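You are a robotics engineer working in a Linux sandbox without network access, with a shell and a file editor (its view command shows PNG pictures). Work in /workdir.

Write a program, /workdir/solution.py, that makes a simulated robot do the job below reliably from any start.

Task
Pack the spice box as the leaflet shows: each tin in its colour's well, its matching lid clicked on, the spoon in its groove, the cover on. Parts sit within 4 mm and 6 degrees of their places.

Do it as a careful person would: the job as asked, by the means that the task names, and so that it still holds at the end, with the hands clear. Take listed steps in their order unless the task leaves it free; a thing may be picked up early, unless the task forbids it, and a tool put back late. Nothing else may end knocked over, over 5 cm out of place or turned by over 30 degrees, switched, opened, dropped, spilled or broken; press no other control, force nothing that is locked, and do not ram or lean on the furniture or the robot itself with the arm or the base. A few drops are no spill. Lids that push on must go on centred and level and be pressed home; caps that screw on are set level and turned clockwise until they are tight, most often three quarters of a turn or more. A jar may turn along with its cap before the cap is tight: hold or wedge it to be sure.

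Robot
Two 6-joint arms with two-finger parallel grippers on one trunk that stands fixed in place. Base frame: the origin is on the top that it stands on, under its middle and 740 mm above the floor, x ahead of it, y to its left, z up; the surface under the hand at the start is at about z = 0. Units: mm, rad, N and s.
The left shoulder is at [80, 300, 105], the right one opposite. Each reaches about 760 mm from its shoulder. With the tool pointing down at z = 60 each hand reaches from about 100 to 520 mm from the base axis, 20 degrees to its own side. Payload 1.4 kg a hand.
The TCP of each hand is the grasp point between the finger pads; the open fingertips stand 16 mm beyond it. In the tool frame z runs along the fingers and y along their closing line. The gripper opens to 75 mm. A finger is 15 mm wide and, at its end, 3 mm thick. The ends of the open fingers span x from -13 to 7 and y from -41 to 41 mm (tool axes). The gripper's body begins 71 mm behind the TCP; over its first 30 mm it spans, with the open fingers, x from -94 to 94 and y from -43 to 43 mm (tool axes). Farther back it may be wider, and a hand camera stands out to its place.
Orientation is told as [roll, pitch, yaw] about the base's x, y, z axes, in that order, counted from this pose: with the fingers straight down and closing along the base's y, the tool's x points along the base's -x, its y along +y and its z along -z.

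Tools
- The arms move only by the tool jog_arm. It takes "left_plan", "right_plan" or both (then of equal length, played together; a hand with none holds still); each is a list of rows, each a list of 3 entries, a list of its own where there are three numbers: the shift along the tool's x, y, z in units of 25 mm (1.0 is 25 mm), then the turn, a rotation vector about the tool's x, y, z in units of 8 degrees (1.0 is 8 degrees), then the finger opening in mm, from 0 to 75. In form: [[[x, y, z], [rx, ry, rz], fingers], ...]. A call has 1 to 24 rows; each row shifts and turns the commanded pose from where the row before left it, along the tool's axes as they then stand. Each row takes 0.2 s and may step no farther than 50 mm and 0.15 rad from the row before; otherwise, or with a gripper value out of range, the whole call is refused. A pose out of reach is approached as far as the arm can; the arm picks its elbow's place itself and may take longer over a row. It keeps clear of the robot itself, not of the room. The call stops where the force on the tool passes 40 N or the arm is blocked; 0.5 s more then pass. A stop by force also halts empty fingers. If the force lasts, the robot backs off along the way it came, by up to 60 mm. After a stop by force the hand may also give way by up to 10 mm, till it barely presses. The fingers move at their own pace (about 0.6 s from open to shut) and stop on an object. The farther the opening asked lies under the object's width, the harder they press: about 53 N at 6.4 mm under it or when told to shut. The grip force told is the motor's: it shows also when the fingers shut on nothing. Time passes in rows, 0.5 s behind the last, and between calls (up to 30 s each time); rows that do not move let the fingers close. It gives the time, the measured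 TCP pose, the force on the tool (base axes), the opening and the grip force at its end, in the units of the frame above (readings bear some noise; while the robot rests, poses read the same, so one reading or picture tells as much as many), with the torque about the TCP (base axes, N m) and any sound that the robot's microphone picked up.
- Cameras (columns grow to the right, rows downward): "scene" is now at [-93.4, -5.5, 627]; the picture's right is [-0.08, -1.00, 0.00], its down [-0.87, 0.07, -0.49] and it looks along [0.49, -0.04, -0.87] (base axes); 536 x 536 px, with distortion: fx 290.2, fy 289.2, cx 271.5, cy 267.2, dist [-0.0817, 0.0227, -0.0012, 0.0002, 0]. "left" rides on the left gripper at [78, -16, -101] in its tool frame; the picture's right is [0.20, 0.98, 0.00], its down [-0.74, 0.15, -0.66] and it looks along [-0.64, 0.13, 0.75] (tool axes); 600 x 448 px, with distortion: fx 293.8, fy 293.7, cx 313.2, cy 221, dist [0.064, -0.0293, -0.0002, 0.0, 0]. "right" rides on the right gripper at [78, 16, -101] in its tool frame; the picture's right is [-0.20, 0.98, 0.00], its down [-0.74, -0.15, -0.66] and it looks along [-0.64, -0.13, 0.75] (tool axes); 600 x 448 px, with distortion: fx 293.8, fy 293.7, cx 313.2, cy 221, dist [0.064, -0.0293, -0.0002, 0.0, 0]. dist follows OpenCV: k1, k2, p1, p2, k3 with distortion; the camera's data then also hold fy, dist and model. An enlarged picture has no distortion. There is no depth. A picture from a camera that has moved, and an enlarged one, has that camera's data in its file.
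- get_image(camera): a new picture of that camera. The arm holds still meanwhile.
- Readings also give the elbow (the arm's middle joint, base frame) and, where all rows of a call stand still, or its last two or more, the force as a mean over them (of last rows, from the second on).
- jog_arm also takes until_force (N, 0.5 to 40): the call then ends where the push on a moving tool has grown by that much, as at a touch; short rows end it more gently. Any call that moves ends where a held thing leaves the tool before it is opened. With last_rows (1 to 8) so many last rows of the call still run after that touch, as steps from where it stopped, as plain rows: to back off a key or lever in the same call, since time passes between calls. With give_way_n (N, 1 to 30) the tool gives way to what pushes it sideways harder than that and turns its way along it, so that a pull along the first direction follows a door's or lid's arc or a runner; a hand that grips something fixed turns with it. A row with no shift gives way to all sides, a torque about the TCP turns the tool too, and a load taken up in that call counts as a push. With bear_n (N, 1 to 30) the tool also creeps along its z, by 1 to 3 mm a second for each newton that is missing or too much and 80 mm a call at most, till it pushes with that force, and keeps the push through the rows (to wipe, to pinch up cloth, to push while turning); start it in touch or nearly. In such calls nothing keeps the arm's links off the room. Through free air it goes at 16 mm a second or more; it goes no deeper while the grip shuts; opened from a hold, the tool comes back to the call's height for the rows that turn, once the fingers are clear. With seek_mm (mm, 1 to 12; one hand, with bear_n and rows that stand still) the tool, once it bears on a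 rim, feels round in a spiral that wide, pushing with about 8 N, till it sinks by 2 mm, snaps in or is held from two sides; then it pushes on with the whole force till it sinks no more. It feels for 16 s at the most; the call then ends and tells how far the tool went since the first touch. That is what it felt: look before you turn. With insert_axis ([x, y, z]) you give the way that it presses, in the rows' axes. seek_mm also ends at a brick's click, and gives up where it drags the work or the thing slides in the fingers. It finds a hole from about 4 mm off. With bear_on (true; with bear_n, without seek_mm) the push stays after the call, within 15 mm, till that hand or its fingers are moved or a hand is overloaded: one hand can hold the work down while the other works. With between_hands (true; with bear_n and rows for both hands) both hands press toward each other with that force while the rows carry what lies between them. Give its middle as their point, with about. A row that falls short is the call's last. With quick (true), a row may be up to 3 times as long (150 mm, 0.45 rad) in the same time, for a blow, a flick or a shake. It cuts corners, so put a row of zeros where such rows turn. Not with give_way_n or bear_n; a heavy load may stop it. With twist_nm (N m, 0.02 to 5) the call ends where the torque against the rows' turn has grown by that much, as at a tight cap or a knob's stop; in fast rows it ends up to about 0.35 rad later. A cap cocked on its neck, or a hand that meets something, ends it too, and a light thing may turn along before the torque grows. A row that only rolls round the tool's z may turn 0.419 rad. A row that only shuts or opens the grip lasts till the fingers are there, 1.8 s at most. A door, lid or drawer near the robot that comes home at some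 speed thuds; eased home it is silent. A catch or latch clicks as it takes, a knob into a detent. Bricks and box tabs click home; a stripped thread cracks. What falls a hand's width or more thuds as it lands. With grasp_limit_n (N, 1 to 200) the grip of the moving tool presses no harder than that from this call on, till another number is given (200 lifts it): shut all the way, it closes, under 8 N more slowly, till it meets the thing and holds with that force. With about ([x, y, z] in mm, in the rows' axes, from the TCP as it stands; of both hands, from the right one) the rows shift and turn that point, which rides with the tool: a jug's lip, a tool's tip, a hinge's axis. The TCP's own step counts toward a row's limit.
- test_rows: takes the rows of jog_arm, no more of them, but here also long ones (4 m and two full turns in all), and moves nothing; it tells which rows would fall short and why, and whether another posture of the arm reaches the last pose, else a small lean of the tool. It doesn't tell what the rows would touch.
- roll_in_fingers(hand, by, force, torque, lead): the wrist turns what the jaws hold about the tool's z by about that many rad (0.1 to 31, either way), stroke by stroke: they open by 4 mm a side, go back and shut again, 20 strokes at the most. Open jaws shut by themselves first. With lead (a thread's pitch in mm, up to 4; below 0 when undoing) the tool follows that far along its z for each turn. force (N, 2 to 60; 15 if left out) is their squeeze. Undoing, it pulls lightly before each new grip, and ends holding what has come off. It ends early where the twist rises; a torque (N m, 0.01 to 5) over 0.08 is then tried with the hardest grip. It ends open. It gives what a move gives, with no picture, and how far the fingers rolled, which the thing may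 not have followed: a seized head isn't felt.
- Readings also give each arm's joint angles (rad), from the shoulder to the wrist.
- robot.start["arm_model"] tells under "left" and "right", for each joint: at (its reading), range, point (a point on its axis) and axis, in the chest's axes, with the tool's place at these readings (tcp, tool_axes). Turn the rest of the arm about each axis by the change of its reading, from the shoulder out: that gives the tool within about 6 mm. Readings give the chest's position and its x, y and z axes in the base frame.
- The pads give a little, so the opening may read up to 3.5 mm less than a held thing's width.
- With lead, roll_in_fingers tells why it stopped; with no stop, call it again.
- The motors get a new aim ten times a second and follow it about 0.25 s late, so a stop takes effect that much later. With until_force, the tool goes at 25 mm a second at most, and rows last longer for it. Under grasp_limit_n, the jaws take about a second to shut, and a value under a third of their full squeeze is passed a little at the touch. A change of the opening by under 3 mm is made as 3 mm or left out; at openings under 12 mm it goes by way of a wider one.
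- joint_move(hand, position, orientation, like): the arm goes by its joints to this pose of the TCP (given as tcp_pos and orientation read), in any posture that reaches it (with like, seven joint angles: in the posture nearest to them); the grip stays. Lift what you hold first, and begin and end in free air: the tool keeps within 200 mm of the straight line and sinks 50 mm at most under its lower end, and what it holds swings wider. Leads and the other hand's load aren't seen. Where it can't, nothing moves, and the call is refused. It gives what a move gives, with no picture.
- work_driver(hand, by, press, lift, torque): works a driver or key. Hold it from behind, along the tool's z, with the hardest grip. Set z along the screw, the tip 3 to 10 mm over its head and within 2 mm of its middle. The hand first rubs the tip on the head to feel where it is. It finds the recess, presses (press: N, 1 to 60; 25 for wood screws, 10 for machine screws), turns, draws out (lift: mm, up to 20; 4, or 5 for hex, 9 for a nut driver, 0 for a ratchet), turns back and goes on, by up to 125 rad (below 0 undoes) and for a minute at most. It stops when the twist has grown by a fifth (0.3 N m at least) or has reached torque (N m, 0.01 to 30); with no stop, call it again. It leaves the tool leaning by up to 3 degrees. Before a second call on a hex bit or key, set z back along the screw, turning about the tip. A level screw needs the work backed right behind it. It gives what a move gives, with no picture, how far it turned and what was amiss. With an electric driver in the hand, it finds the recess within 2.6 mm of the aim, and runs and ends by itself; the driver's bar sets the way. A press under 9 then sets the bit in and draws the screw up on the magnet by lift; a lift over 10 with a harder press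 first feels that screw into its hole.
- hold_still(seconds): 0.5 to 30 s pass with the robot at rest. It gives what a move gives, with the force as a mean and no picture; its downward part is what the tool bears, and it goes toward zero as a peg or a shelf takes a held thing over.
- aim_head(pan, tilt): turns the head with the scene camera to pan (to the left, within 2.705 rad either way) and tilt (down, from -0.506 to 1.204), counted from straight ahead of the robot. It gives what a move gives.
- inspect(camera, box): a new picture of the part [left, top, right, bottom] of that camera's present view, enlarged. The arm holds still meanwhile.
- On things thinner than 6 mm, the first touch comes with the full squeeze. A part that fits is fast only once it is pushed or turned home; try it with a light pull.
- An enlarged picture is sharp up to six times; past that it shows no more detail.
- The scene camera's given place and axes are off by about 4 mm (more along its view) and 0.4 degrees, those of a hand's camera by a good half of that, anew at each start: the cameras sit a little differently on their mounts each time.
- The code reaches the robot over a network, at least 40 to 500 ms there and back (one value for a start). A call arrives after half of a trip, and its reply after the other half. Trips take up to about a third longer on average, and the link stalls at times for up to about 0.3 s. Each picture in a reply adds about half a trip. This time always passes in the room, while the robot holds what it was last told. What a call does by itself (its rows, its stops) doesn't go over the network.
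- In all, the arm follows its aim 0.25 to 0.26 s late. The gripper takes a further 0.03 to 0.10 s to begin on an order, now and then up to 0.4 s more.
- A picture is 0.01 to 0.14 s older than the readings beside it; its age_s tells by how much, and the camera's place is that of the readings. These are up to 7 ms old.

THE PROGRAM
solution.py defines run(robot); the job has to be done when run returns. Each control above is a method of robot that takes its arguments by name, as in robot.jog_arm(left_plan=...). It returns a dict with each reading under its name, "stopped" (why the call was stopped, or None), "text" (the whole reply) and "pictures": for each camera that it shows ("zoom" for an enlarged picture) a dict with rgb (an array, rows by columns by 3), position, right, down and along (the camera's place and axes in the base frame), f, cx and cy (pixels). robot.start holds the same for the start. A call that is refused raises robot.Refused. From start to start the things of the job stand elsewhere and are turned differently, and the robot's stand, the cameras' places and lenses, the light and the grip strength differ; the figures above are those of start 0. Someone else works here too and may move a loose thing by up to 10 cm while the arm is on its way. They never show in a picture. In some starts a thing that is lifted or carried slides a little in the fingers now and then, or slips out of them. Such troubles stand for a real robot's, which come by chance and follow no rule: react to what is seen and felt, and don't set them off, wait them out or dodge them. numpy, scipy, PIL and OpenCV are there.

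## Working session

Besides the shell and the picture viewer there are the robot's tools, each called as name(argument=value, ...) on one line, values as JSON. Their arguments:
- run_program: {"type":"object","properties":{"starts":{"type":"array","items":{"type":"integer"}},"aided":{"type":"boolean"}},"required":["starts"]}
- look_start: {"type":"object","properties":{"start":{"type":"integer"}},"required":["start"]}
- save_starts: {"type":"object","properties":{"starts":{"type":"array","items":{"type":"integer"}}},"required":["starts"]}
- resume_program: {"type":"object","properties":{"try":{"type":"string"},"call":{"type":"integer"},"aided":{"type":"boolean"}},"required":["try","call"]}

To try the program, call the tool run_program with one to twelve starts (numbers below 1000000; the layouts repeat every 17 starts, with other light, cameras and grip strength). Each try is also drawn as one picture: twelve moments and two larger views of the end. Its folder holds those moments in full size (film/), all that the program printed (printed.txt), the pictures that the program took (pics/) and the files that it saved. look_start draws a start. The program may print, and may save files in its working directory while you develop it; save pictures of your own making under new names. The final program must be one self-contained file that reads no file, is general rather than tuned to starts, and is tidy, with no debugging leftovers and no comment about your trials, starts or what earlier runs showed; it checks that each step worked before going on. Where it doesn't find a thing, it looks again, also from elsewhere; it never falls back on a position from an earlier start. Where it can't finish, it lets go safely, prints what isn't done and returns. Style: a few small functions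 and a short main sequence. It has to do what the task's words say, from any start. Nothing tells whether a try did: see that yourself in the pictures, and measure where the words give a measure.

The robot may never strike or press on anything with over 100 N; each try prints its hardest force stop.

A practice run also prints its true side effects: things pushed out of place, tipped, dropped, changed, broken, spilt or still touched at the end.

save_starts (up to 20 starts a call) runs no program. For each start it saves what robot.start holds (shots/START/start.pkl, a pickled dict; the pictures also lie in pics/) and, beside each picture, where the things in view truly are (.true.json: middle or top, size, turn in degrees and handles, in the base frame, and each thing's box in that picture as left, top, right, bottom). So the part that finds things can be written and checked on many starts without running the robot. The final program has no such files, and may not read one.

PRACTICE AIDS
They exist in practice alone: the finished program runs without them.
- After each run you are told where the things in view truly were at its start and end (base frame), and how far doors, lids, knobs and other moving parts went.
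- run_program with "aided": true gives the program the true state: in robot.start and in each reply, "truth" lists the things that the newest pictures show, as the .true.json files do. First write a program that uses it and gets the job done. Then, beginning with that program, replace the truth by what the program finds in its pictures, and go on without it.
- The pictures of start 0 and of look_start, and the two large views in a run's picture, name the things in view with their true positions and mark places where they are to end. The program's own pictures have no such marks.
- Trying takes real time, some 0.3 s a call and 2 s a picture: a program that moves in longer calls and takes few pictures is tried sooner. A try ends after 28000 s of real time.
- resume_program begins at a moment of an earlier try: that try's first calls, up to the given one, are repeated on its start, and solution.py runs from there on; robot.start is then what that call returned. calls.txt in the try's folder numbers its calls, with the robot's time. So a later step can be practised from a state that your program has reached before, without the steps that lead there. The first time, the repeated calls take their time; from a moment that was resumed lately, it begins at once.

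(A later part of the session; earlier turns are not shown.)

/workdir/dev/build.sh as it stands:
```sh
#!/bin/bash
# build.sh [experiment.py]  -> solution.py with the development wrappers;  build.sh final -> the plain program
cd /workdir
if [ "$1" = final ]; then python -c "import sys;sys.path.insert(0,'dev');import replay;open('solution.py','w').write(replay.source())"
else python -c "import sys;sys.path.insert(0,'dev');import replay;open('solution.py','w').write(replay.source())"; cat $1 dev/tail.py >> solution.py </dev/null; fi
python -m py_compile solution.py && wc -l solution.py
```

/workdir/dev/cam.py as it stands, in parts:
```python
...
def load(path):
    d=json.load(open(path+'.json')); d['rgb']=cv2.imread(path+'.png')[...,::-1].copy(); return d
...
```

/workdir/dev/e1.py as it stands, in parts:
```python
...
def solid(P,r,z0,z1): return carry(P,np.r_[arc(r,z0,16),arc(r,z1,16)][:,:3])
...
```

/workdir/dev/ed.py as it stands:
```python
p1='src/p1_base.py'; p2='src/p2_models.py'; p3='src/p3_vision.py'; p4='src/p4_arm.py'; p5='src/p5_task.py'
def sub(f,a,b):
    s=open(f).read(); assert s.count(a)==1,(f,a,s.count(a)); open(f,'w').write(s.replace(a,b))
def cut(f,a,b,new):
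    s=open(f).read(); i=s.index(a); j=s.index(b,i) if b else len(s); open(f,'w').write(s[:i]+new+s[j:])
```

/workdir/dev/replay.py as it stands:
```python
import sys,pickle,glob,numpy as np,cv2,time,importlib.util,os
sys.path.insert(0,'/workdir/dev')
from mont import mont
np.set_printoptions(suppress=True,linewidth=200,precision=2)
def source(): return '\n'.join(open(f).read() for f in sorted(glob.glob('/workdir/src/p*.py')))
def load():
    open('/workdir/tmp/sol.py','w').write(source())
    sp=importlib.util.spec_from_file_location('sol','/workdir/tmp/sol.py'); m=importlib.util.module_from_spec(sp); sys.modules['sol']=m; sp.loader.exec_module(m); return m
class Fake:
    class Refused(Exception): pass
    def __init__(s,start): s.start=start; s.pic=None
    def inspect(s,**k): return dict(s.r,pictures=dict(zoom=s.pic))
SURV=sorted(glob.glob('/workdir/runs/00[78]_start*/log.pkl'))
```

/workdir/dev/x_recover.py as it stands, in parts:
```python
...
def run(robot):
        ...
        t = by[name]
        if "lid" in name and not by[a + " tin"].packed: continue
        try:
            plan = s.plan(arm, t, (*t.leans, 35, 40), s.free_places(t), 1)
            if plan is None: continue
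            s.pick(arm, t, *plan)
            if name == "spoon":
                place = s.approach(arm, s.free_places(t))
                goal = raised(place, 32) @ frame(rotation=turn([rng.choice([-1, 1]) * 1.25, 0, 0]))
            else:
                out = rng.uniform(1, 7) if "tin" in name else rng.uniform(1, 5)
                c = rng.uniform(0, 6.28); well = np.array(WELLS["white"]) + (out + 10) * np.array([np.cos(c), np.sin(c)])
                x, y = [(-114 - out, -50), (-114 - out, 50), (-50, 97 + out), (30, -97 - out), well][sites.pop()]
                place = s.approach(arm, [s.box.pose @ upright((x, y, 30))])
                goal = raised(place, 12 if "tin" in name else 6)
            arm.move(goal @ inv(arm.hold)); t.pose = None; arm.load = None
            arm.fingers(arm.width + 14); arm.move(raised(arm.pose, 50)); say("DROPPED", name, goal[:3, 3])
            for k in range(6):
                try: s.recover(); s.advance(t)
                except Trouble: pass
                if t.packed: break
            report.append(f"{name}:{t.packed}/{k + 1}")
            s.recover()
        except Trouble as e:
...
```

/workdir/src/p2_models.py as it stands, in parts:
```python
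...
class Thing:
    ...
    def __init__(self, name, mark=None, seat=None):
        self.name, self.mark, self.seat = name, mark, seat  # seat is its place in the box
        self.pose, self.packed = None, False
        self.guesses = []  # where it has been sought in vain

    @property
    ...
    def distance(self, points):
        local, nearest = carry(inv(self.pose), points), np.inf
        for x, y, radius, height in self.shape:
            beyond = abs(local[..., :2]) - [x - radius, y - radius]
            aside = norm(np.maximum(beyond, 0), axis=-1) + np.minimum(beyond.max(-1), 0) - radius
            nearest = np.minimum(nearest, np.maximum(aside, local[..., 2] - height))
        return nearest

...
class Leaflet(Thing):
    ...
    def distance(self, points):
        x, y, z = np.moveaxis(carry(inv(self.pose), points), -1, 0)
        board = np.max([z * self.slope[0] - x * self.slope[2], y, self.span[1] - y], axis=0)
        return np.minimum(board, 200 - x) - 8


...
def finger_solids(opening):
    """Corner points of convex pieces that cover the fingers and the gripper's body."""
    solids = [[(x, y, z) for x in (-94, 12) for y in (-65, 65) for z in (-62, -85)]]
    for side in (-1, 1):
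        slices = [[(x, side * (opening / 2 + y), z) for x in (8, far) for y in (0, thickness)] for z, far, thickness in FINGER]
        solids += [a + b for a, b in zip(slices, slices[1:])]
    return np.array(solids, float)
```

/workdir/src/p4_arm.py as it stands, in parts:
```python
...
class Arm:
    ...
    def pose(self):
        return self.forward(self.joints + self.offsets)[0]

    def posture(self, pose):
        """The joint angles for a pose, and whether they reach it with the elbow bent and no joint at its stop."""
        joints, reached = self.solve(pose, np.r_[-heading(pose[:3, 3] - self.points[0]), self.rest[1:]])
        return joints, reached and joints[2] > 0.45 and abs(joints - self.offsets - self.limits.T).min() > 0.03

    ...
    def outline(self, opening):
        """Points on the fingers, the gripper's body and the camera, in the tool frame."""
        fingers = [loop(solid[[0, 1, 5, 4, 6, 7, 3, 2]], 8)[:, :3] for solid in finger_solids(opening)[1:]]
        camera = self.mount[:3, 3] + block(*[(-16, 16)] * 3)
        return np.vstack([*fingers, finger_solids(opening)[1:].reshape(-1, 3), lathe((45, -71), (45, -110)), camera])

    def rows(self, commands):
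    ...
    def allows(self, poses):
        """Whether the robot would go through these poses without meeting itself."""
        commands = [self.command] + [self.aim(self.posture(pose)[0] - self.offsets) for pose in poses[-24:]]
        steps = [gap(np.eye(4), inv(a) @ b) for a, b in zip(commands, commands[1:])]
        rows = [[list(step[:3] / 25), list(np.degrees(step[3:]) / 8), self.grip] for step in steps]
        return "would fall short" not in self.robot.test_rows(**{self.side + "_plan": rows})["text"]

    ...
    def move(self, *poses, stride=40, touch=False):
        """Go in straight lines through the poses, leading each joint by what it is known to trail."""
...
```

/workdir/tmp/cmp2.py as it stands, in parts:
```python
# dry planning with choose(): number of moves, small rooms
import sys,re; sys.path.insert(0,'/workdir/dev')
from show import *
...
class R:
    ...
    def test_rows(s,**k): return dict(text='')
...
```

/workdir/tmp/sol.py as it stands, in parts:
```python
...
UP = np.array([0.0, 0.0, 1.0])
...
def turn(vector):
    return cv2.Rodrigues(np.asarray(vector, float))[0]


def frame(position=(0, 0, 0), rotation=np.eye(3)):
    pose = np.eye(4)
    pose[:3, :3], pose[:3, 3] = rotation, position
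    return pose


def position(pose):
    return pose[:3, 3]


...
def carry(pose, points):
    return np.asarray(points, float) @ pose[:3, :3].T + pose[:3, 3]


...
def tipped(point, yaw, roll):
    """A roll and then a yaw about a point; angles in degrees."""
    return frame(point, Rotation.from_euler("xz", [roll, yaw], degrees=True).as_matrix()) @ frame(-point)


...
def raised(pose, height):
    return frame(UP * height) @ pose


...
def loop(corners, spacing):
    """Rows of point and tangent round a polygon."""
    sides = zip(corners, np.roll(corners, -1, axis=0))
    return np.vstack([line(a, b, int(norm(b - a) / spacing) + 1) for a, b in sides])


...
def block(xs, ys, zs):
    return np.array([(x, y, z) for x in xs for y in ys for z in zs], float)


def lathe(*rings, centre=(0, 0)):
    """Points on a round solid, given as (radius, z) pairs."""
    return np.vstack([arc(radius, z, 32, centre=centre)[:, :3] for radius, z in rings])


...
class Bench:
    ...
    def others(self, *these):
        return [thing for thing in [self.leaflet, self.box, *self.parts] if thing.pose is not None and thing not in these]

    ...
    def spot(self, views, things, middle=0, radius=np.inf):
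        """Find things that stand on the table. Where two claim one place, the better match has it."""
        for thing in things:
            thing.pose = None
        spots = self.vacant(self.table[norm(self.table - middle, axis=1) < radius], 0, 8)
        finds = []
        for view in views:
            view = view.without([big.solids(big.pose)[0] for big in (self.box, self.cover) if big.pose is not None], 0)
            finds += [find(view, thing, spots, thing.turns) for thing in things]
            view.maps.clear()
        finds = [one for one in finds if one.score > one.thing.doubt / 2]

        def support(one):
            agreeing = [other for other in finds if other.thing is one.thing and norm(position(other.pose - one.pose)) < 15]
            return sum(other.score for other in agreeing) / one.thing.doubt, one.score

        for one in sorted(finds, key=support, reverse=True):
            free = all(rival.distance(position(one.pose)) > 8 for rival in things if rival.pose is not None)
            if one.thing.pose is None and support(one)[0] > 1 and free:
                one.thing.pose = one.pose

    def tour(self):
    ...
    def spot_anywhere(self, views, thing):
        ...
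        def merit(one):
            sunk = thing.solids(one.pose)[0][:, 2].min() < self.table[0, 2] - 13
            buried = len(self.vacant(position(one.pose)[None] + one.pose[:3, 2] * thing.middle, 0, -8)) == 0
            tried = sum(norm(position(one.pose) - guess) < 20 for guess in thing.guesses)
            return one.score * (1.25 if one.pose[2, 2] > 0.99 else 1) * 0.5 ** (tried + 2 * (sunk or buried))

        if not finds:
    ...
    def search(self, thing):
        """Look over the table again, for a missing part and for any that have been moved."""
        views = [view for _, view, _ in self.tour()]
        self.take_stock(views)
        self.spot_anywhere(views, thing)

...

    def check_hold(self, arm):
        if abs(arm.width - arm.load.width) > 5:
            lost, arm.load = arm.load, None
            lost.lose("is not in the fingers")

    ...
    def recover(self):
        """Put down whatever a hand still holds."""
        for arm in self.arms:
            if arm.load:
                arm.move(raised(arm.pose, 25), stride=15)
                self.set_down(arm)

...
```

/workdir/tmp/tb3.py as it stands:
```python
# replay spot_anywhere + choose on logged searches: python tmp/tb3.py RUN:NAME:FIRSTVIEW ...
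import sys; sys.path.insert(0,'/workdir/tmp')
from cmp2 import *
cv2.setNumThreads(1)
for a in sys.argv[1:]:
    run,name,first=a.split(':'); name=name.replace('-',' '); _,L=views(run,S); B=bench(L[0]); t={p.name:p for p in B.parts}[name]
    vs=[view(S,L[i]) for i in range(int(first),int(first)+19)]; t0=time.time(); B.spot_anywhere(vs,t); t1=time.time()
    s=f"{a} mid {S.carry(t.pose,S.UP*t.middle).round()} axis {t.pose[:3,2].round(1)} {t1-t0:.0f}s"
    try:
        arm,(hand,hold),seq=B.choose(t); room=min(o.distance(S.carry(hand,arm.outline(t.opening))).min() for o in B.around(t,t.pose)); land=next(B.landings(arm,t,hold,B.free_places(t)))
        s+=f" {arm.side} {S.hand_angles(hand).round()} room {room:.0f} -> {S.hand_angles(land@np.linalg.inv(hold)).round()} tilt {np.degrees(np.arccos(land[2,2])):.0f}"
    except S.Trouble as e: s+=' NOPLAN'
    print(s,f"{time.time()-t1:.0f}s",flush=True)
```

```bash
cd /workdir && grep -o "blue lid\[[^]]*\]" runs/026_start101/out.txt | uniq | head -4; grep -h -B3 "TROUBLE.*not in the fingers" runs/02[014]_*/out.txt | grep -v test_rows | grep -E "jog_arm|move|TROUBLE" | cut -c1-135 | head -40
```

```text
blue lid[229, -4, -6]
blue lid[230, -3, -6]
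blue lid[230, -3, -7]
blue lid[229, -3, -6]
 248.9 #190    > jog_arm {} {'stopped': 'stopped in row 4 (left hand): the held thing left the tool; the commanded pose is now the meas
 248.9 #190       move l travel [461.6 150.7  87.9] err [-71.6  79.   23.1] [ 1.2  0.6 39.5] F [-0.8, -0.5, -1.4] w 0.00
 248.9 #190 TROUBLE the yellow tin is not in the fingers
 361.7 #296    > jog_arm {} {'stopped': 'stopped in row 5 (left hand): the held thing left the tool; the commanded pose is now the meas
 361.7 #296       move l travel [452.1  87.9 108.6] err [ 22.  -77.5   4. ] [-0.5 -0.7 -8.5] F [2.0, -1.0, 1.5] w 0.00
 361.7 #296 TROUBLE the black lid is not in the fingers
 653.0 #539       move l pick [667.9 203.7  21.7] err [-74.5 -62.9  57.6] [-11.4  12.  -10.3] F [-20.1, -0.4, 21.7] w 41.80
 656.0 #541       move l pick [666.1 208.1  18.9] err [-72.9 -65.7  58.8] [-12.6  11.6 -10.7] F [-26.1, 0.8, 22.8] w 41.90
 657.1 #542 TROUBLE the purple lid is not in the fingers
 883.0 #727    > jog_arm {} {'stopped': 'stopped in row 2 (left hand): the held thing left the tool; the commanded pose is now the meas
 883.0 #727       move l pick [ 253.7 -138.3  102.8] err [ 5.2 -7.1 11.8] [-2.6 -1.   0. ] F [-0.3, 0.5, -1.0] w 0.00
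 883.0 #727 TROUBLE the cover is not in the fingers
 608.4 #550    > jog_arm {} {'stopped': 'stopped in row 6 (left hand): the held thing left the tool; the commanded pose is now the meas
 608.4 #550       move l travel [366.3 153.9  93. ] err [ -98.8 -127.9   20.9] [ -0.5  -0.6 -32.7] F [0.3, -0.8, 0.0] w 0.00
 608.4 #550 TROUBLE the orange tin is not in the fingers
 949.9 #815    > jog_arm {} {'stopped': 'stopped in row 5 (left hand): the held thing left the tool; the commanded pose is now the meas
 949.9 #815       move l travel [313.8 114.4  84.2] err [249.6  99.8  38.7] [ -1.6 -12.1  16.7] F [1.3, 0.4, 0.4] w 0.00
 949.9 #815 TROUBLE the spoon is not in the fingers
 158.3 #82    > jog_arm {} {'stopped': 'stopped in row 1 (right hand): the held thing left the tool; the commanded pose is now the meas
 158.3 #82       move r set_down [197.4  -3.6  31.8] err [ 1.1  4.1 24.5] [ 1.2 -0.2  0.4] F [0.1, -0.4, 2.0] w 0.00
 158.3 #82 TROUBLE the black tin is not in the fingers
 417.2 #266    > jog_arm {} {'stopped': 'stopped in row 5 (left hand): the held thing left the tool; the commanded pose is now the meas
 417.2 #266       move l travel [402.9  52.3  93.4] err [-23.  260.5  30.3] [ 0.8  0.8 34.2] F [-1.4, -0.3, -1.1] w 0.00
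 417.2 #266 TROUBLE the brown tin is not in the fingers
 517.7 #470    > jog_arm {} {'stopped': 'stopped in row 9 (right hand): the held thing left the tool; the commanded pose is now the mea
 517.7 #470       move r travel [198.8 -43.7  81. ] err [  14.4 -292.9   33.2] [  -2.     4.8 -141.4] F [-1.4, 0.5, -0.3] w 0.00
 517.7 #470 TROUBLE the orange tin is not in the fingers
 775.5 #547    > jog_arm {} {'stopped': 'stopped in row 5 (left hand): the held thing left the tool; the commanded pose is now the meas
 775.5 #547       move l travel [339.7 168.2  91.4] err [ -61.2 -161.8   14.1] [ -0.7  -0.2 -19.1] F [0.0, -1.6, 1.4] w 0.00
 775.5 #547 TROUBLE the orange tin is not in the fingers
 104.8 #54    > jog_arm {} {'stopped': 'stopped in row 1 (left hand): the held thing left the tool; the commanded pose is now the measu
 104.8 #54       move l travel [472.4  47.3  92.9] err [-31.5 324.7 -24.5] [ 0.4  2.9 37.7] F [0.5, -0.9, -0.8] w 0.00
 104.8 #54 TROUBLE the red tin is not in the fingers
 259.0 #200    > jog_arm {} {'stopped': 'stopped in row 1 (left hand): the held thing left the tool; the commanded pose is now the meas
 259.0 #200       move l travel [482.8 143.4 123.1] err [-244.6   17.8  -58.3] [ -6.8   6.5 -18.2] F [-0.2, -0.6, -1.3] w 0.00
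 259.0 #200 TROUBLE the yellow lid is not in the fingers
 360.0 #280    > jog_arm {} {'stopped': 'stopped in row 13 (left hand): the held thing left the tool; the commanded pose is now the mea
 360.0 #280       move l travel [418.2  27.4  93.6] err [17.6 87.7 18. ] [-0.3  0.3 10.8] F [0.1, 0.4, -0.1] w 0.00
 360.0 #280 TROUBLE the brown tin is not in the fingers
```

```bash
cd /workdir && python - <<'E'
import sys; sys.path.insert(0,'/workdir/dev')
from ed import *
sub(p4,'''        fingers = [loop(solid[[0, 1, 5, 4, 6, 7, 3, 2]], 8)[:, :3] for solid in finger_solids(opening)[1:]]
        camera = self.mount[:3, 3] + block(*[(-16, 16)] * 3)
        return np.vstack([*fingers, finger_solids(opening)[1:].reshape(-1, 3), lathe((45, -71), (45, -110)), camera])
''','''        body, *fingers = finger_solids(opening)
        edges = [loop(solid[[0, 1, 5, 4, 6, 7, 3, 2]], 8)[:, :3] for solid in fingers]
        camera = position(self.mount) + block(*[(-16, 16)] * 3)
        return np.vstack([*edges, *fingers, body[:4], lathe((45, -71), (45, -110)), camera])
''')
sub(p2,"        self.guesses = []  # where it has been sought in vain\n","        self.last, self.guesses = np.array([350, 0, 0]), []  # where it was last seen or held, and has been sought since\n")
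sub(p5,"                one.thing.pose = one.pose\n","                one.thing.pose, one.thing.last = one.pose, position(one.pose)\n")
sub(p5,'''    def check_hold(self, arm):
''','''    def check_hold(self, arm):
        arm.load.last = position(arm.pose)
''')
sub(p5,'''            return one.score * (1.25 if one.pose[2, 2] > 0.99 else 1) * 0.5 ** (tried + 2 * (sunk or buried))
''','''            tumbled, far = one.pose[2, 2] < 0.99, norm(position(one.pose) - thing.last) / 300
            return one.score / 2 ** (0.3 * tumbled + far + tried + 2 * (sunk or buried))
''')
# experiment: tumble the spoon by a roll that the arm can make
sub('dev/x_recover.py','''                goal = raised(place, 32) @ frame(rotation=turn([rng.choice([-1, 1]) * 1.25, 0, 0]))
''','''                goals = [raised(place, 40) @ tipped(UP * 9, y, r) for r in (-75, 75, -65, 65) for y in (0, -30, 30, -60, -90, -120, -150)]
                hands = [g @ inv(arm.hold) for g in goals]
                ok = [k for k, h in enumerate(hands) if arm.posture(h)[1] and min(o.distance(carry(h, np.r_[arm.outline(30), lathe((45, -200))])).min() for o in s.others(t)) > 3 and carry(h, arm.outline(30))[:, 2].min() > 8 and arm.allows([raised(h, 60), h])]
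                if not ok: s.recover(); continue
                goal = goals[ok[0]]; arm.move(raised(arm.pose, 50)); arm.move(raised(hands[ok[0]], 60))
''')
sub('dev/x_recover.py',"t.pose = None; arm.load = None","t.pose = None; t.last = position(arm.pose); arm.load = None")
E
export OMP_NUM_THREADS=1 OPENBLAS_NUM_THREADS=1
python tmp/cmp2.py '021_*' > tmp/o1 2>&1 & sleep 3; python tmp/cmp2.py '024_*' > tmp/o2 2>&1; wait; grep -h "^1" tmp/o1 tmp/o2; python tmp/tb3.py 026_start101:yellow-tin:25 026_start102:yellow-tin:25; dev/build.sh dev/x_recover.py
```

```text
101 26 13s 
102 26 12s 
104 26 15s 
106 26 16s black tin rR0 room 6 lean 19
107 26 14s 
108 27 18s 
109 26 14s blue tin lR0 room 11 lean -8
110 27 14s orange tin rR0 room 6 lean 11
114 26 16s white tin rR0 room 7 lean 19
115 25 15s 
116 26 15s black tin rR0 room 7 lean 19
117 26 18s 
118 26 14s 
119 26 15s 
120 27 15s black tin rR0 room 6 lean 15; brown lid rR0 room 6 lean 24
121 26 15s 
026_start101:yellow-tin:25 mid [243.  64.  23.] axis [-1. -0. -0.] 14s left [  9.  52. -10.] room 14 -> [-161.  -40.    0.] tilt 0 1s
026_start102:yellow-tin:25 mid [350. 263.  15.] axis [-0.   1.   0.1] 14s left [ 89. -45.  -1.] room 7 -> [-67.  40.  -0.] tilt 0 1s
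1368 solution.py
```

run_program(starts=[101,105,107,109])

```text
start 101: the program ran to its end; ended at 955 s after 551 calls; force stops 0; side effects: none; picture: runs/027_start101/film.png
truly, at the start (base frame, mm): spice box middle [404.0, 126.0, 14.0], turned -89.0 degrees; yellow turmeric tin middle [370.0, 286.0, 20.0], turned -86.0 degrees; black pepper tin middle [354.0, -402.0, 20.0], turned -90.0 degrees; red chilli tin middle [439.0, 357.0, 20.0], turned -91.0 degrees; green fennel tin middle [275.0, 287.0, 20.0], turned -102.0 degrees; white salt tin middle [433.0, -397.0, 20.0], turned -85.0 degrees; brown cumin tin middle [352.0, 396.0, 20.0], turned -83.0 degrees; orange sambar tin middle [285.0, -402.0, 20.0], turned -71.0 degrees; purple mustard tin middle [444.0, 290.0, 20.0], turned -92.0 degrees; blue dal tin middle [278.0, 385.0, 20.0], turned -90.0 degrees; spice box cover middle [390.0, -250.0, 40.0], turned -88.0 degrees; yellow tin lid middle [222.0, 173.0, 12.0], turned 31.0 degrees; black tin lid middle [450.0, -57.0, 12.0], turned 14.0 degrees; red tin lid middle [511.0, 281.0, 12.0], turned -6.0 degrees; green tin lid middle [128.0, -105.0, 12.0], turned -16.0 degrees; white tin lid middle [520.0, 350.0, 12.0], turned 2.0 degrees
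truly, at the end (base frame, mm): spice box middle [404.0, 124.0, 14.0], turned -89.0 degrees; yellow turmeric tin middle [480.0, 185.0, 28.0], turned 144.0 degrees; black pepper tin middle [354.0, -402.0, 20.0], turned -90.0 degrees; red chilli tin middle [439.0, 357.0, 20.0], turned -91.0 degrees; green fennel tin middle [275.0, 287.0, 20.0], turned -102.0 degrees; white salt tin middle [433.0, -397.0, 20.0], turned -85.0 degrees; brown cumin tin middle [352.0, 396.0, 20.0], turned -83.0 degrees; orange sambar tin middle [285.0, -402.0, 20.0], turned -71.0 degrees; purple mustard tin middle [444.0, 290.0, 20.0], turned -92.0 degrees; spice spoon middle [679.0, 212.0, 10.0], turned -66.0 degrees; spice box cover middle [390.0, -250.0, 40.0], turned -88.0 degrees; yellow tin lid middle [433.0, -29.0, 12.0], turned -8.0 degrees; black tin lid middle [451.0, -59.0, 12.0], turned 14.0 degrees; red tin lid middle [480.0, 185.0, 53.0], turned -4.0 degrees; green tin lid middle [128.0, -105.0, 12.0], turned -16.0 degrees; white tin lid middle [520.0, 350.0, 12.0], turned 2.0 degrees
yellow tin:True/2 yellow lid:True/6 blue tin:True/2

start 105: the program ran to its end; ended at 1812 s after 813 calls; force stops 0; side effects: none; picture: runs/027_start105/film.png
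truly, at the start (base frame, mm): spice box middle [396.0, 108.0, 14.0], turned -89.0 degrees; yellow turmeric tin middle [347.0, 273.0, 20.0], turned -90.0 degrees; black pepper tin middle [340.0, -391.0, 20.0], turned -85.0 degrees; red chilli tin middle [442.0, 385.0, 20.0], turned -114.0 degrees; green fennel tin middle [228.0, 280.0, 20.0], turned -110.0 degrees; white salt tin middle [407.0, -388.0, 20.0], turned -93.0 degrees; brown cumin tin middle [359.0, 370.0, 20.0], turned -103.0 degrees; orange sambar tin middle [218.0, -366.0, 20.0], turned -99.0 degrees; purple mustard tin middle [442.0, 290.0, 20.0], turned -76.0 degrees; blue dal tin middle [241.0, 380.0, 20.0], turned -99.0 degrees; spice spoon middle [560.0, 170.0, 10.0], turned -76.0 degrees; spice box cover middle [399.0, -238.0, 40.0], turned -88.0 degrees; yellow tin lid middle [184.0, 207.0, 12.0], turned 12.0 degrees; black tin lid middle [491.0, -72.0, 12.0], turned 22.0 degrees; red tin lid middle [512.0, 273.0, 12.0], turned 0.0 degrees; green tin lid middle [102.0, -107.0, 12.0], turned 34.0 degrees
truly, at the end (base frame, mm): spice box middle [396.0, 108.0, 14.0], turned -89.0 degrees; yellow turmeric tin middle [471.0, 169.0, 28.0], turned 168.0 degrees; black pepper tin middle [340.0, -391.0, 20.0], turned -85.0 degrees; red chilli tin middle [442.0, 385.0, 20.0], turned -114.0 degrees; green fennel tin middle [228.0, 280.0, 20.0], turned -110.0 degrees; white salt tin middle [407.0, -388.0, 20.0], turned -93.0 degrees; brown cumin tin middle [368.0, 366.0, 20.0], turned -103.0 degrees; orange sambar tin middle [218.0, -366.0, 20.0], turned -99.0 degrees; purple mustard tin middle [352.0, 107.0, 28.0], turned 29.0 degrees; blue dal tin middle [241.0, 380.0, 20.0], turned -99.0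 degrees; spice spoon middle [206.0, -96.0, 9.0], turned 14.0 degrees; spice box cover middle [399.0, -238.0, 40.0], turned -88.0 degrees; yellow tin lid middle [346.0, 280.0, 14.0], turned -46.0 degrees; black tin lid middle [491.0, -72.0, 12.0], turned 22.0 degrees; red tin lid middle [512.0, 273.0, 12.0], turned 0.0 degrees; green tin lid middle [104.0, -117.0, 12.0], turned 35.0 degrees
yellow tin:True/2 yellow lid:False/6 purple tin:True/2 spoon:False/6

start 107: the program ran to its end; ended at 1623 s after 762 calls; force stops 0; side effects: none; picture: runs/027_start107/film.png
truly, at the start (base frame, mm): spice box middle [397.0, 111.0, 14.0], turned -87.0 degrees; yellow turmeric tin middle [368.0, 263.0, 20.0], turned -96.0 degrees; black pepper tin middle [352.0, -380.0, 20.0], turned -91.0 degrees; red chilli tin middle [425.0, 376.0, 20.0], turned -83.0 degrees; green fennel tin middle [197.0, 245.0, 20.0], turned -119.0 degrees; white salt tin middle [447.0, -399.0, 20.0], turned -92.0 degrees; brown cumin tin middle [339.0, 347.0, 20.0], turned -98.0 degrees; orange sambar tin middle [175.0, -363.0, 20.0], turned -95.0 degrees; purple mustard tin middle [438.0, 295.0, 20.0], turned -68.0 degrees; blue dal tin middle [205.0, 350.0, 20.0], turned -99.0 degrees; spice spoon middle [586.0, 177.0, 10.0], turned -57.0 degrees; spice box cover middle [403.0, -224.0, 40.0], turned -86.0 degrees; yellow tin lid middle [208.0, 171.0, 12.0], turned 0.0 degrees; black tin lid middle [433.0, -47.0, 12.0], turned -18.0 degrees; red tin lid middle [521.0, 278.0, 12.0], turned 5.0 degrees; green tin lid middle [168.0, -97.0, 12.0], turned -11.0 degrees
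truly, at the end (base frame, mm): spice box middle [397.0, 111.0, 14.0], turned -87.0 degrees; yellow turmeric tin middle [471.0, 176.0, 28.0], turned -53.0 degrees; black pepper tin middle [352.0, -380.0, 20.0], turned -91.0 degrees; red chilli tin middle [425.0, 376.0, 20.0], turned -83.0 degrees; green fennel tin middle [197.0, 245.0, 20.0], turned -119.0 degrees; white salt tin middle [447.0, -399.0, 20.0], turned -92.0 degrees; brown cumin tin middle [339.0, 347.0, 20.0], turned -98.0 degrees; orange sambar tin middle [175.0, -363.0, 20.0], turned -95.0 degrees; purple mustard tin middle [438.0, 295.0, 20.0], turned -68.0 degrees; blue dal tin middle [358.0, 48.0, 28.0], turned -137.0 degrees; spice spoon middle [304.0, 106.0, 30.0], turned -87.0 degrees; spice box cover middle [403.0, -224.0, 40.0], turned -86.0 degrees; yellow tin lid middle [335.0, 280.0, 14.0], turned -79.0 degrees; black tin lid middle [433.0, -85.0, 12.0], turned -26.0 degrees; red tin lid middle [521.0, 278.0, 12.0], turned 5.0 degrees; green tin lid middle [168.0, -97.0, 12.0], turned -11.0 degrees
yellow tin:True/3 yellow lid:False/6 blue tin:True/2 spoon:True/3

start 109: the program ran to its end; ended at 816 s after 464 calls; force stops 0; side effects: none; picture: runs/027_start109/film.png
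truly, at the start (base frame, mm): spice box middle [408.0, 111.0, 14.0], turned -88.0 degrees; yellow turmeric tin middle [358.0, 273.0, 20.0], turned -104.0 degrees; black pepper tin middle [373.0, -383.0, 20.0], turned -93.0 degrees; red chilli tin middle [437.0, 396.0, 20.0], turned -74.0 degrees; green fennel tin middle [266.0, 284.0, 20.0], turned -107.0 degrees; white salt tin middle [442.0, -388.0, 20.0], turned -112.0 degrees; brown cumin tin middle [359.0, 367.0, 20.0], turned -74.0 degrees; orange sambar tin middle [225.0, -288.0, 20.0], turned -54.0 degrees; purple mustard tin middle [442.0, 271.0, 20.0], turned -90.0 degrees; blue dal tin middle [155.0, 284.0, 20.0], turned -54.0 degrees; spice box cover middle [404.0, -230.0, 40.0], turned -92.0 degrees; yellow tin lid middle [221.0, 187.0, 12.0], turned 32.0 degrees; black tin lid middle [478.0, -65.0, 12.0], turned 30.0 degrees; red tin lid middle [511.0, 264.0, 12.0], turned 4.0 degrees; green tin lid middle [142.0, -127.0, 12.0], turned 34.0 degrees; white tin lid middle [514.0, 374.0, 12.0], turned -13.0 degrees
truly, at the end (base frame, mm): spice box middle [408.0, 111.0, 14.0], turned -88.0 degrees; yellow turmeric tin middle [482.0, 174.0, 28.0], turned -13.0 degrees; black pepper tin middle [373.0, -383.0, 20.0], turned -93.0 degrees; red chilli tin middle [437.0, 396.0, 20.0], turned -74.0 degrees; green fennel tin middle [266.0, 284.0, 20.0], turned -107.0 degrees; white salt tin middle [442.0, -388.0, 20.0], turned -112.0 degrees; brown cumin tin middle [359.0, 367.0, 20.0], turned -74.0 degrees; orange sambar tin middle [225.0, -288.0, 20.0], turned -54.0 degrees; purple mustard tin middle [442.0, 271.0, 20.0], turned -90.0 degrees; blue dal tin middle [155.0, 284.0, 20.0], turned -54.0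 degrees; spice spoon middle [221.0, -91.0, 9.0], turned 36.0 degrees; spice box cover middle [404.0, -230.0, 40.0], turned -92.0 degrees; black tin lid middle [478.0, -65.0, 12.0], turned 30.0 degrees; red tin lid middle [511.0, 264.0, 12.0], turned 4.0 degrees; white tin lid middle [514.0, 374.0, 12.0], turned -13.0 degrees; brown tin lid middle [558.0, -380.0, 12.0], turned 1.0 degrees
yellow tin:True/2 yellow lid:True/2 spoon:False/6
```

```bash
cd /workdir && f(){ grep -v test_rows runs/027_start$1/out.txt | awk "/DROPPED $2/{p=1;print;next} /DROPPED/{p=0} p" | grep -E "DROPPED|anywhere|TROUBLE|  pick|fit look_at |  let_go" | sed -E 's/ +/ /g; s/#[0-9]+ //' | cut -c1-112; }; echo 101; f 101 "yellow lid" | head -32; echo 109; f 109 spoon | head -34
```

```text
101
 264.9 DROPPED yellow lid [432.3 6.5 34.3]
 323.8 anywhere yellow lid mid [425.8 -48. 21. ] axis [-0. -0. 1.] tilt 1 views 62-80
 355.2 pick left yellow lid [422.5 -45.2 42.3] yaw -46 lean 20 roll 1
 359.2 fit look_at yellow lid v81 0.87/89 sc0.36 d [-0.8 -1. -0.8] [-2.7 1.4 1.4] at [425. -48.9 12.3]
 360.5 fit look_at yellow lid v82 0.89/91 sc0.39 d [ 0. -0.5 1. ] [ 0.3 0.1 -0.4] at [425. -49.4 13.2]
 361.8 fit look_at yellow lid v83 0.86/80 sc0.39 d [ 0.4 -0.5 -0.3] [ 0.2 0.1 -1.2] at [425.4 -49.9 12.9]
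 363.1 TROUBLE the yellow lid is not in the fingers
 422.2 anywhere yellow lid mid [426.2 -47. 19.8] axis [-0.1 0.1 1. ] tilt 5 views 84-102
 453.5 pick left yellow lid [421.6 -42.8 40.6] yaw -40 lean 25 roll -0
 457.6 fit look_at yellow lid v103 0.90/92 sc0.34 d [-0.9 -2.2 0.7] [ 1.8 4.3 -0.5] at [425.8 -49.7 12.6]
 459.0 fit look_at yellow lid v104 0.85/87 sc0.36 d [ 0.1 -0.2 0.1] [ 0.2 0.1 -0.6] at [425.8 -49.8 12.7]
 460.2 fit look_at yellow lid v105 0.80/73 sc0.38 d [ 0.9 -0.3 -0.3] [ 0.4 -0. 0.1] at [426.7 -50.1 12.4]
 461.7 TROUBLE the yellow lid is not in the fingers
 520.8 anywhere yellow lid mid [426.2 -47.2 20. ] axis [-0.1 0.1 1. ] tilt 6 views 106-124
 552.1 pick left yellow lid [421.3 -42.6 40.6] yaw -39 lean 26 roll -1
 556.2 fit look_at yellow lid v125 0.91/93 sc0.34 d [-0.5 -2.2 0.5] [ 3.4 5.1 -0.5] at [426.3 -50.1 12.5]
 557.7 fit look_at yellow lid v126 0.88/90 sc0.37 d [0. 0.6 0.3] [0.1 0.3 0.1] at [426.3 -49.5 12.9]
 558.9 fit look_at yellow lid v127 0.78/71 sc0.44 d [ 0. -0.9 -0.5] [0.4 0.2 0.4] at [426.4 -50.4 12.4]
 560.4 TROUBLE the yellow lid is not in the fingers
 619.6 anywhere yellow lid mid [489.8 173.8 39.6] axis [0.3 0.2 0.9] tilt 22 views 128-146
 650.9 pick left yellow lid [491.8 178.1 60.5] yaw -8 lean 7 roll -12
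 653.7 fit look_at yellow lid v147 0.63/64 sc0.57 d [-10.5 -3.2 -1.7] [-4.3 -9.3 -4.9] at [476.6 169.5 30.5]
 655.0 fit look_at yellow lid v148 0.62/61 sc0.42 d [ 1. -1.3 -2.1] [-6.7 -3. 6.5] at [477.7 168.2 28.4]
 656.3 fit look_at yellow lid v149 0.61/58 sc0.30 d [ 0.6 -0.1 -0.3] [ 0.9 -0.7 3.9] at [478.2 168. 28.1]
 657.8 TROUBLE the yellow lid is not in the fingers
 717.9 anywhere yellow lid mid [526.3 241.9 1.9] axis [0.1 0.2 1. ] tilt 16 views 150-168
 749.5 pick left yellow lid [525.1 247.5 22.8] yaw -2 lean 12 roll -15
 752.3 fit look_at yellow lid v169 0.95/97 sc0.07 d [-8.1 17.7 -1.4] [13.1 -8.5 -4.9] at [517. 257.8 -7.2]
 753.8 fit look_at yellow lid v170 0.96/87 sc0.03 d [0.6 1.9 0.8] [-0. 0.1 1. ] at [517.6 259.6 -6.4]
 755.1 fit look_at yellow lid v171 0.85/62 sc0.02 d [ 0.3 -2.3 -0.5] [-0.2 -0.1 0.4] at [517.8 257.3 -6.9]
 766.3 let_go yaw -68 lean 14 roll -3 in box [-258.1 -273.5 -43.5] F [-0.9, -0.1, 8.7]
 769.3 pick left yellow lid [217.5 -97.7 28.2] yaw -71 lean 20 roll 0
109
 436.7 DROPPED spoon [327.4 -55.5 45. ]
 499.9 anywhere spoon mid [358.8 -32.4 6.3] axis [-0.6 -0.8 -0.1] tilt 93 views 96-114
 499.9 pick right spoon [350.9 -31.8 21.1] yaw -33 lean 35 roll 16
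 534.5 fit look_at spoon v115 0.87/167 sc0.50 d [0.7 7. 1. ] [-2.2 2.9 0.7] at [364.4 -17.9 7.8]
 535.9 fit look_at spoon v116 0.88/168 sc0.49 d [-0.4 0.6 0.2] [-0. 0.1 0.1] at [364.1 -17.3 7.9]
 537.3 fit look_at spoon v117 0.82/155 sc0.40 d [ 0.6 -0.1 -0.4] [ 0.2 -0.4 -0.2] at [364.7 -17.4 7.5]
 549.2 let_go yaw 60 lean 26 roll -54 in box [ 175.5 -109.8 -13.2] F [-1.6, 1.0, 3.9]
 556.6 pick left spoon [192.9 -77.7 32.3] yaw 22 lean 35 roll -0
 562.0 fit look_at spoon v120 0.23/43 sc0.19 d [15. -0.4 2.5] [-0.6 0.8 1.6] at [214.8 -75.3 10.7]
 562.0 TROUBLE the spoon is not where it was
 626.6 anywhere spoon mid [205.2 -94.2 8. ] axis [ 0.6 -0.8 0.1] tilt 87 views 122-140
 626.6 pick right spoon [199.2 -97.4 23.5] yaw 36 lean 32 roll -3
 660.0 fit look_at spoon v141 0.81/153 sc0.77 d [0.8 2.4 1.5] [ 2.3 1.8 -0. ] at [200.9 -84.4 9.1]
 661.4 fit look_at spoon v142 0.76/143 sc0.80 d [-1.3 -0. 1.2] [ 0. 0.8 -0. ] at [199.6 -84.4 10.3]
 662.9 fit look_at spoon v143 0.74/138 sc0.67 d [ 0.9 -0.4 -0.3] [-0.2 -0. -0.2] at [200.5 -84.8 10. ]
 673.1 let_go yaw 59 lean 24 roll -52 in box [ 175.8 -111.5 -12.9] F [-0.5, 0.3, 3.4]
 680.1 pick left spoon [191.2 -78.1 32.6] yaw 22 lean 35 roll 0
 685.7 fit look_at spoon v146 0.24/44 sc0.24 d [ 8.4 -5.1 0.6] [ 0.7 -0.1 0.9] at [206.5 -80.4 9. ]
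 685.7 TROUBLE the spoon is not where it was
 750.8 anywhere spoon mid [208.6 -90.5 3.8] axis [ 0.6 -0.8 -0.1] tilt 93 views 148-166
 750.8 pick right spoon [203.1 -95.3 19. ] yaw 32 lean 34 roll 4
 784.1 fit look_at spoon v167 0.78/147 sc0.76 d [-0.5 1.6 4. ] [-3.2 -0.3 -0.9] at [203.1 -81.5 8.4]
 785.3 fit look_at spoon v168 0.80/150 sc0.77 d [-0.8 -0.8 1. ] [-0.7 0.7 -0.2] at [202.2 -82.3 9.4]
 786.7 fit look_at spoon v169 0.74/138 sc0.68 d [ 0.9 0.4 -0.5] [ 0.3 -0.1 0. ] at [203.2 -81.9 8.9]
 797.2 let_go yaw 62 lean 26 roll -54 in box [ 176.1 -110. -11.8] F [-2.4, 0.8, 6.0]
 804.5 pick left spoon [192.8 -78.4 33.7] yaw 22 lean 35 roll 0
 809.9 fit look_at spoon v172 0.22/35 sc0.23 d [ 4. -7.3 0.9] [ 1. -1.2 -0.5] at [203.7 -82.8 10.5]
 809.9 TROUBLE the spoon is not where it was
```

```bash
cd /workdir && python dev/show.py 027_start101 81 170 027_start109 117 119 120 145 && grep -v test_rows runs/027_start10[57]/out.txt | grep -E "anywhere (spoon|yellow lid)|  let_go.*roll -?[3-6][0-9]" | sed -E 's/ +/ /g; s/#[0-9]+ //; s/runs.027_start//; s/.out.txt//' | cut -c1-100
```

```text
105: 396.6 anywhere yellow lid mid [331.3 284.4 24.7] axis [-0. -0. 1.] tilt 1 views 61-79
105: 507.8 anywhere yellow lid mid [455. 177.6 37.4] axis [-0.4 0.2 0.9] tilt 28 views 82-100
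105: 619.1 anywhere yellow lid mid [531.9 167.5 21.5] axis [0.6 0.1 0.8] tilt 38 views 103-121
105: 732.0 anywhere yellow lid mid [331. 287.1 21.7] axis [-0.4 0.5 0.8] tilt 36 views 124-142
105: 849.1 anywhere yellow lid mid [331.8 293.4 21.5] axis [-0.2 0.8 0.6] tilt 50 views 146-164
105: 969.4 anywhere yellow lid mid [459.7 181.2 38.9] axis [-0.1 0.5 0.8] tilt 33 views 168-186
105:1312.5 anywhere spoon mid [202.1 -95.6 9.2] axis [-0.2 1. 0. ] tilt 90 views 230-248
105:1420.0 anywhere spoon mid [201.9 -95.5 7.8] axis [-0.3 0.9 -0.2] tilt 103 views 249-267
105:1526.8 anywhere spoon mid [ 267.8 -206.1 56.5] axis [0.9 0.1 0.3] tilt 71 views 268-286
105:1658.9 anywhere spoon mid [ 266.6 -284.6 60.1] axis [-0. -0. 1.] tilt 2 views 291-309
105:1779.2 anywhere spoon mid [484. 126.4 30.7] axis [ 0.7 0.2 -0.7] tilt 133 views 312-330
107: 404.9 anywhere yellow lid mid [320.9 281.2 20.9] axis [-0.7 0. 0.7] tilt 44 views 63-81
107: 528.4 anywhere yellow lid mid [457.3 175.7 37.6] axis [-0.5 0.1 0.9] tilt 27 views 85-103
107: 646.7 anywhere yellow lid mid [321.7 281.8 20.8] axis [-0.6 0.1 0.8] tilt 40 views 108-126
107: 770.9 anywhere yellow lid mid [321.5 280.8 21.7] axis [-0.6 -0. 0.8] tilt 38 views 130-148
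107: 894.1 anywhere yellow lid mid [473.8 173. 37.3] axis [ 0.4 -0.2 0.9] tilt 24 views 152-170
107:1014.0 anywhere yellow lid mid [281.5 135.6 19.9] axis [-0. -0. 1.] tilt 1 views 174-192
107:1358.7 anywhere spoon mid [279.2 -78.9 12.6] axis [ 0. -0.1 1. ] tilt 4 views 236-254
107:1550.2 anywhere spoon mid [280. -46.2 10.6] axis [ 0. -0. 1.] tilt 2 views 274-292
```

View /workdir/tmp/a.png

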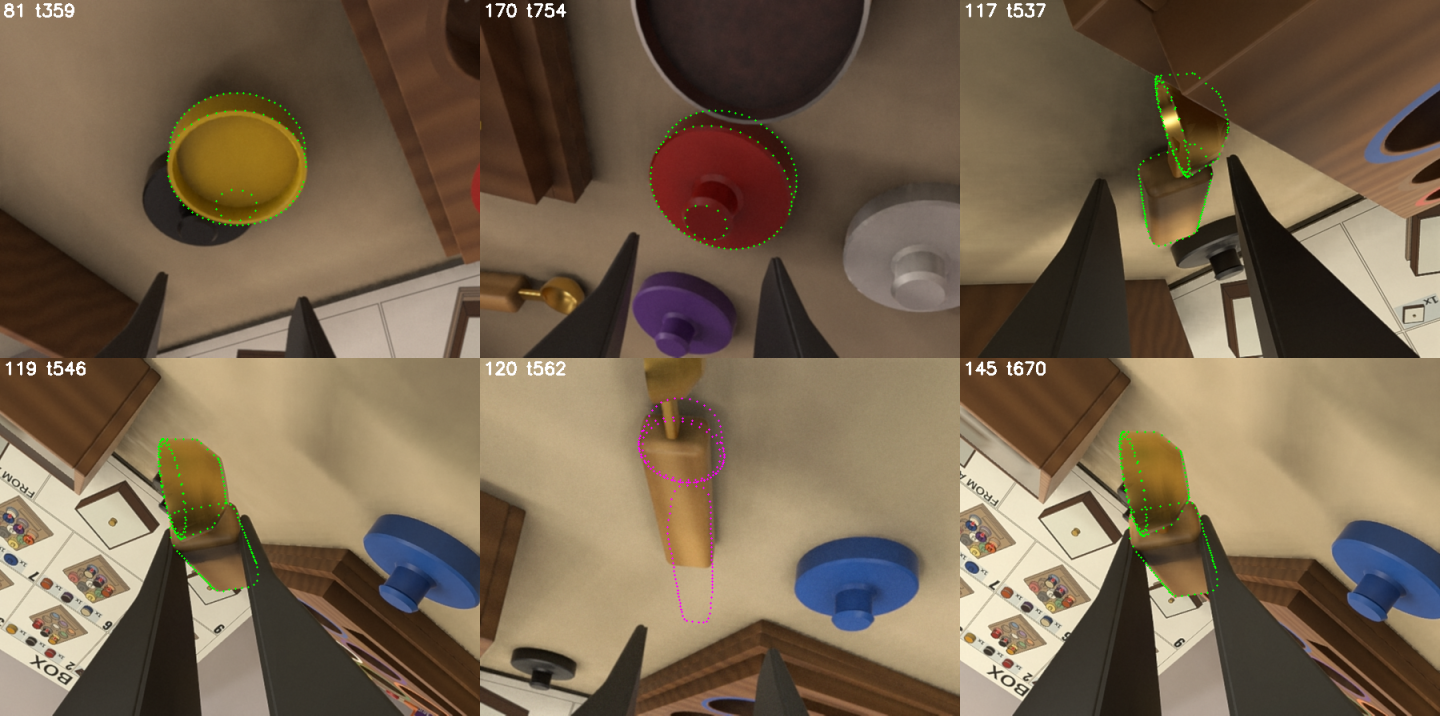

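```bash
cd /workdir
python - <<'E'
import re,glob,numpy as np,collections
D=collections.defaultdict(list)
for f in glob.glob('runs/02[1-4]_*/out.txt'):
    for l in open(f):
        m=re.search(r'fit look_at (.*) v(\d+) ([\d.]+)/\d+ sc([-\d.]+)',l)
        if m and float(m[3])>=.4 and float(m[3])+2*float(m[4])>=.8: D[m[1]].append((float(m[4]),float(m[3]),f[5:8]+f[14:17]))
for k,v in D.items(): v.sort(); print(f"{k:11}",len(v),[x[0] for x in v[:4]],v[0][1:],'med',v[len(v)//2][0])
E
```

```text
red tin     69 [0.26, 0.3, 0.36, 0.38] (0.74, '022111') med 0.54
black tin   126 [0.34, 0.37, 0.41, 0.43] (0.99, '024117') med 0.64
yellow tin  60 [0.38, 0.38, 0.39, 0.39] (0.95, '021109') med 0.47
red lid     69 [0.2, 0.27, 0.27, 0.28] (0.82, '024120') med 0.64
black lid   68 [0.27, 0.33, 0.37, 0.37] (0.44, '022112') med 0.74
yellow lid  65 [0.5, 0.51, 0.54, 0.54] (0.96, '023111') med 0.64
brown tin   58 [0.32, 0.57, 0.59, 0.6] (0.54, '024115') med 0.65
white tin   108 [0.27, 0.3, 0.3, 0.3] (0.92, '024114') med 0.51
green tin   54 [0.47, 0.48, 0.49, 0.49] (0.99, '021110') med 0.57
brown lid   108 [0.15, 0.63, 0.64, 0.64] (0.84, '024120') med 0.85
white lid   54 [0.21, 0.23, 0.24, 0.32] (0.91, '023111') med 0.51
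green lid   54 [0.5, 0.54, 0.56, 0.56] (0.91, '023111') med 0.73
blue tin    60 [0.27, 0.27, 0.27, 0.28] (0.83, '021109') med 0.5
purple tin  54 [0.48, 0.5, 0.51, 0.51] (0.99, '023111') med 0.61
orange tin  117 [0.24, 0.26, 0.3, 0.3] (0.96, '024118') med 0.53
blue lid    54 [0.69, 0.7, 0.71, 0.71] (0.9, '024116') med 0.89
purple lid  75 [0.48, 0.52, 0.62, 0.62] (0.92, '024121') med 0.82
orange lid  93 [0.41, 0.46, 0.46, 0.46] (0.89, '021110') med 0.67
spoon       89 [0.06, 0.06, 0.07, 0.07] (0.88, '022112') med 0.41
cover       105 [0.16, 0.17, 0.17, 0.18] (0.8, '021109') med 0.39
```

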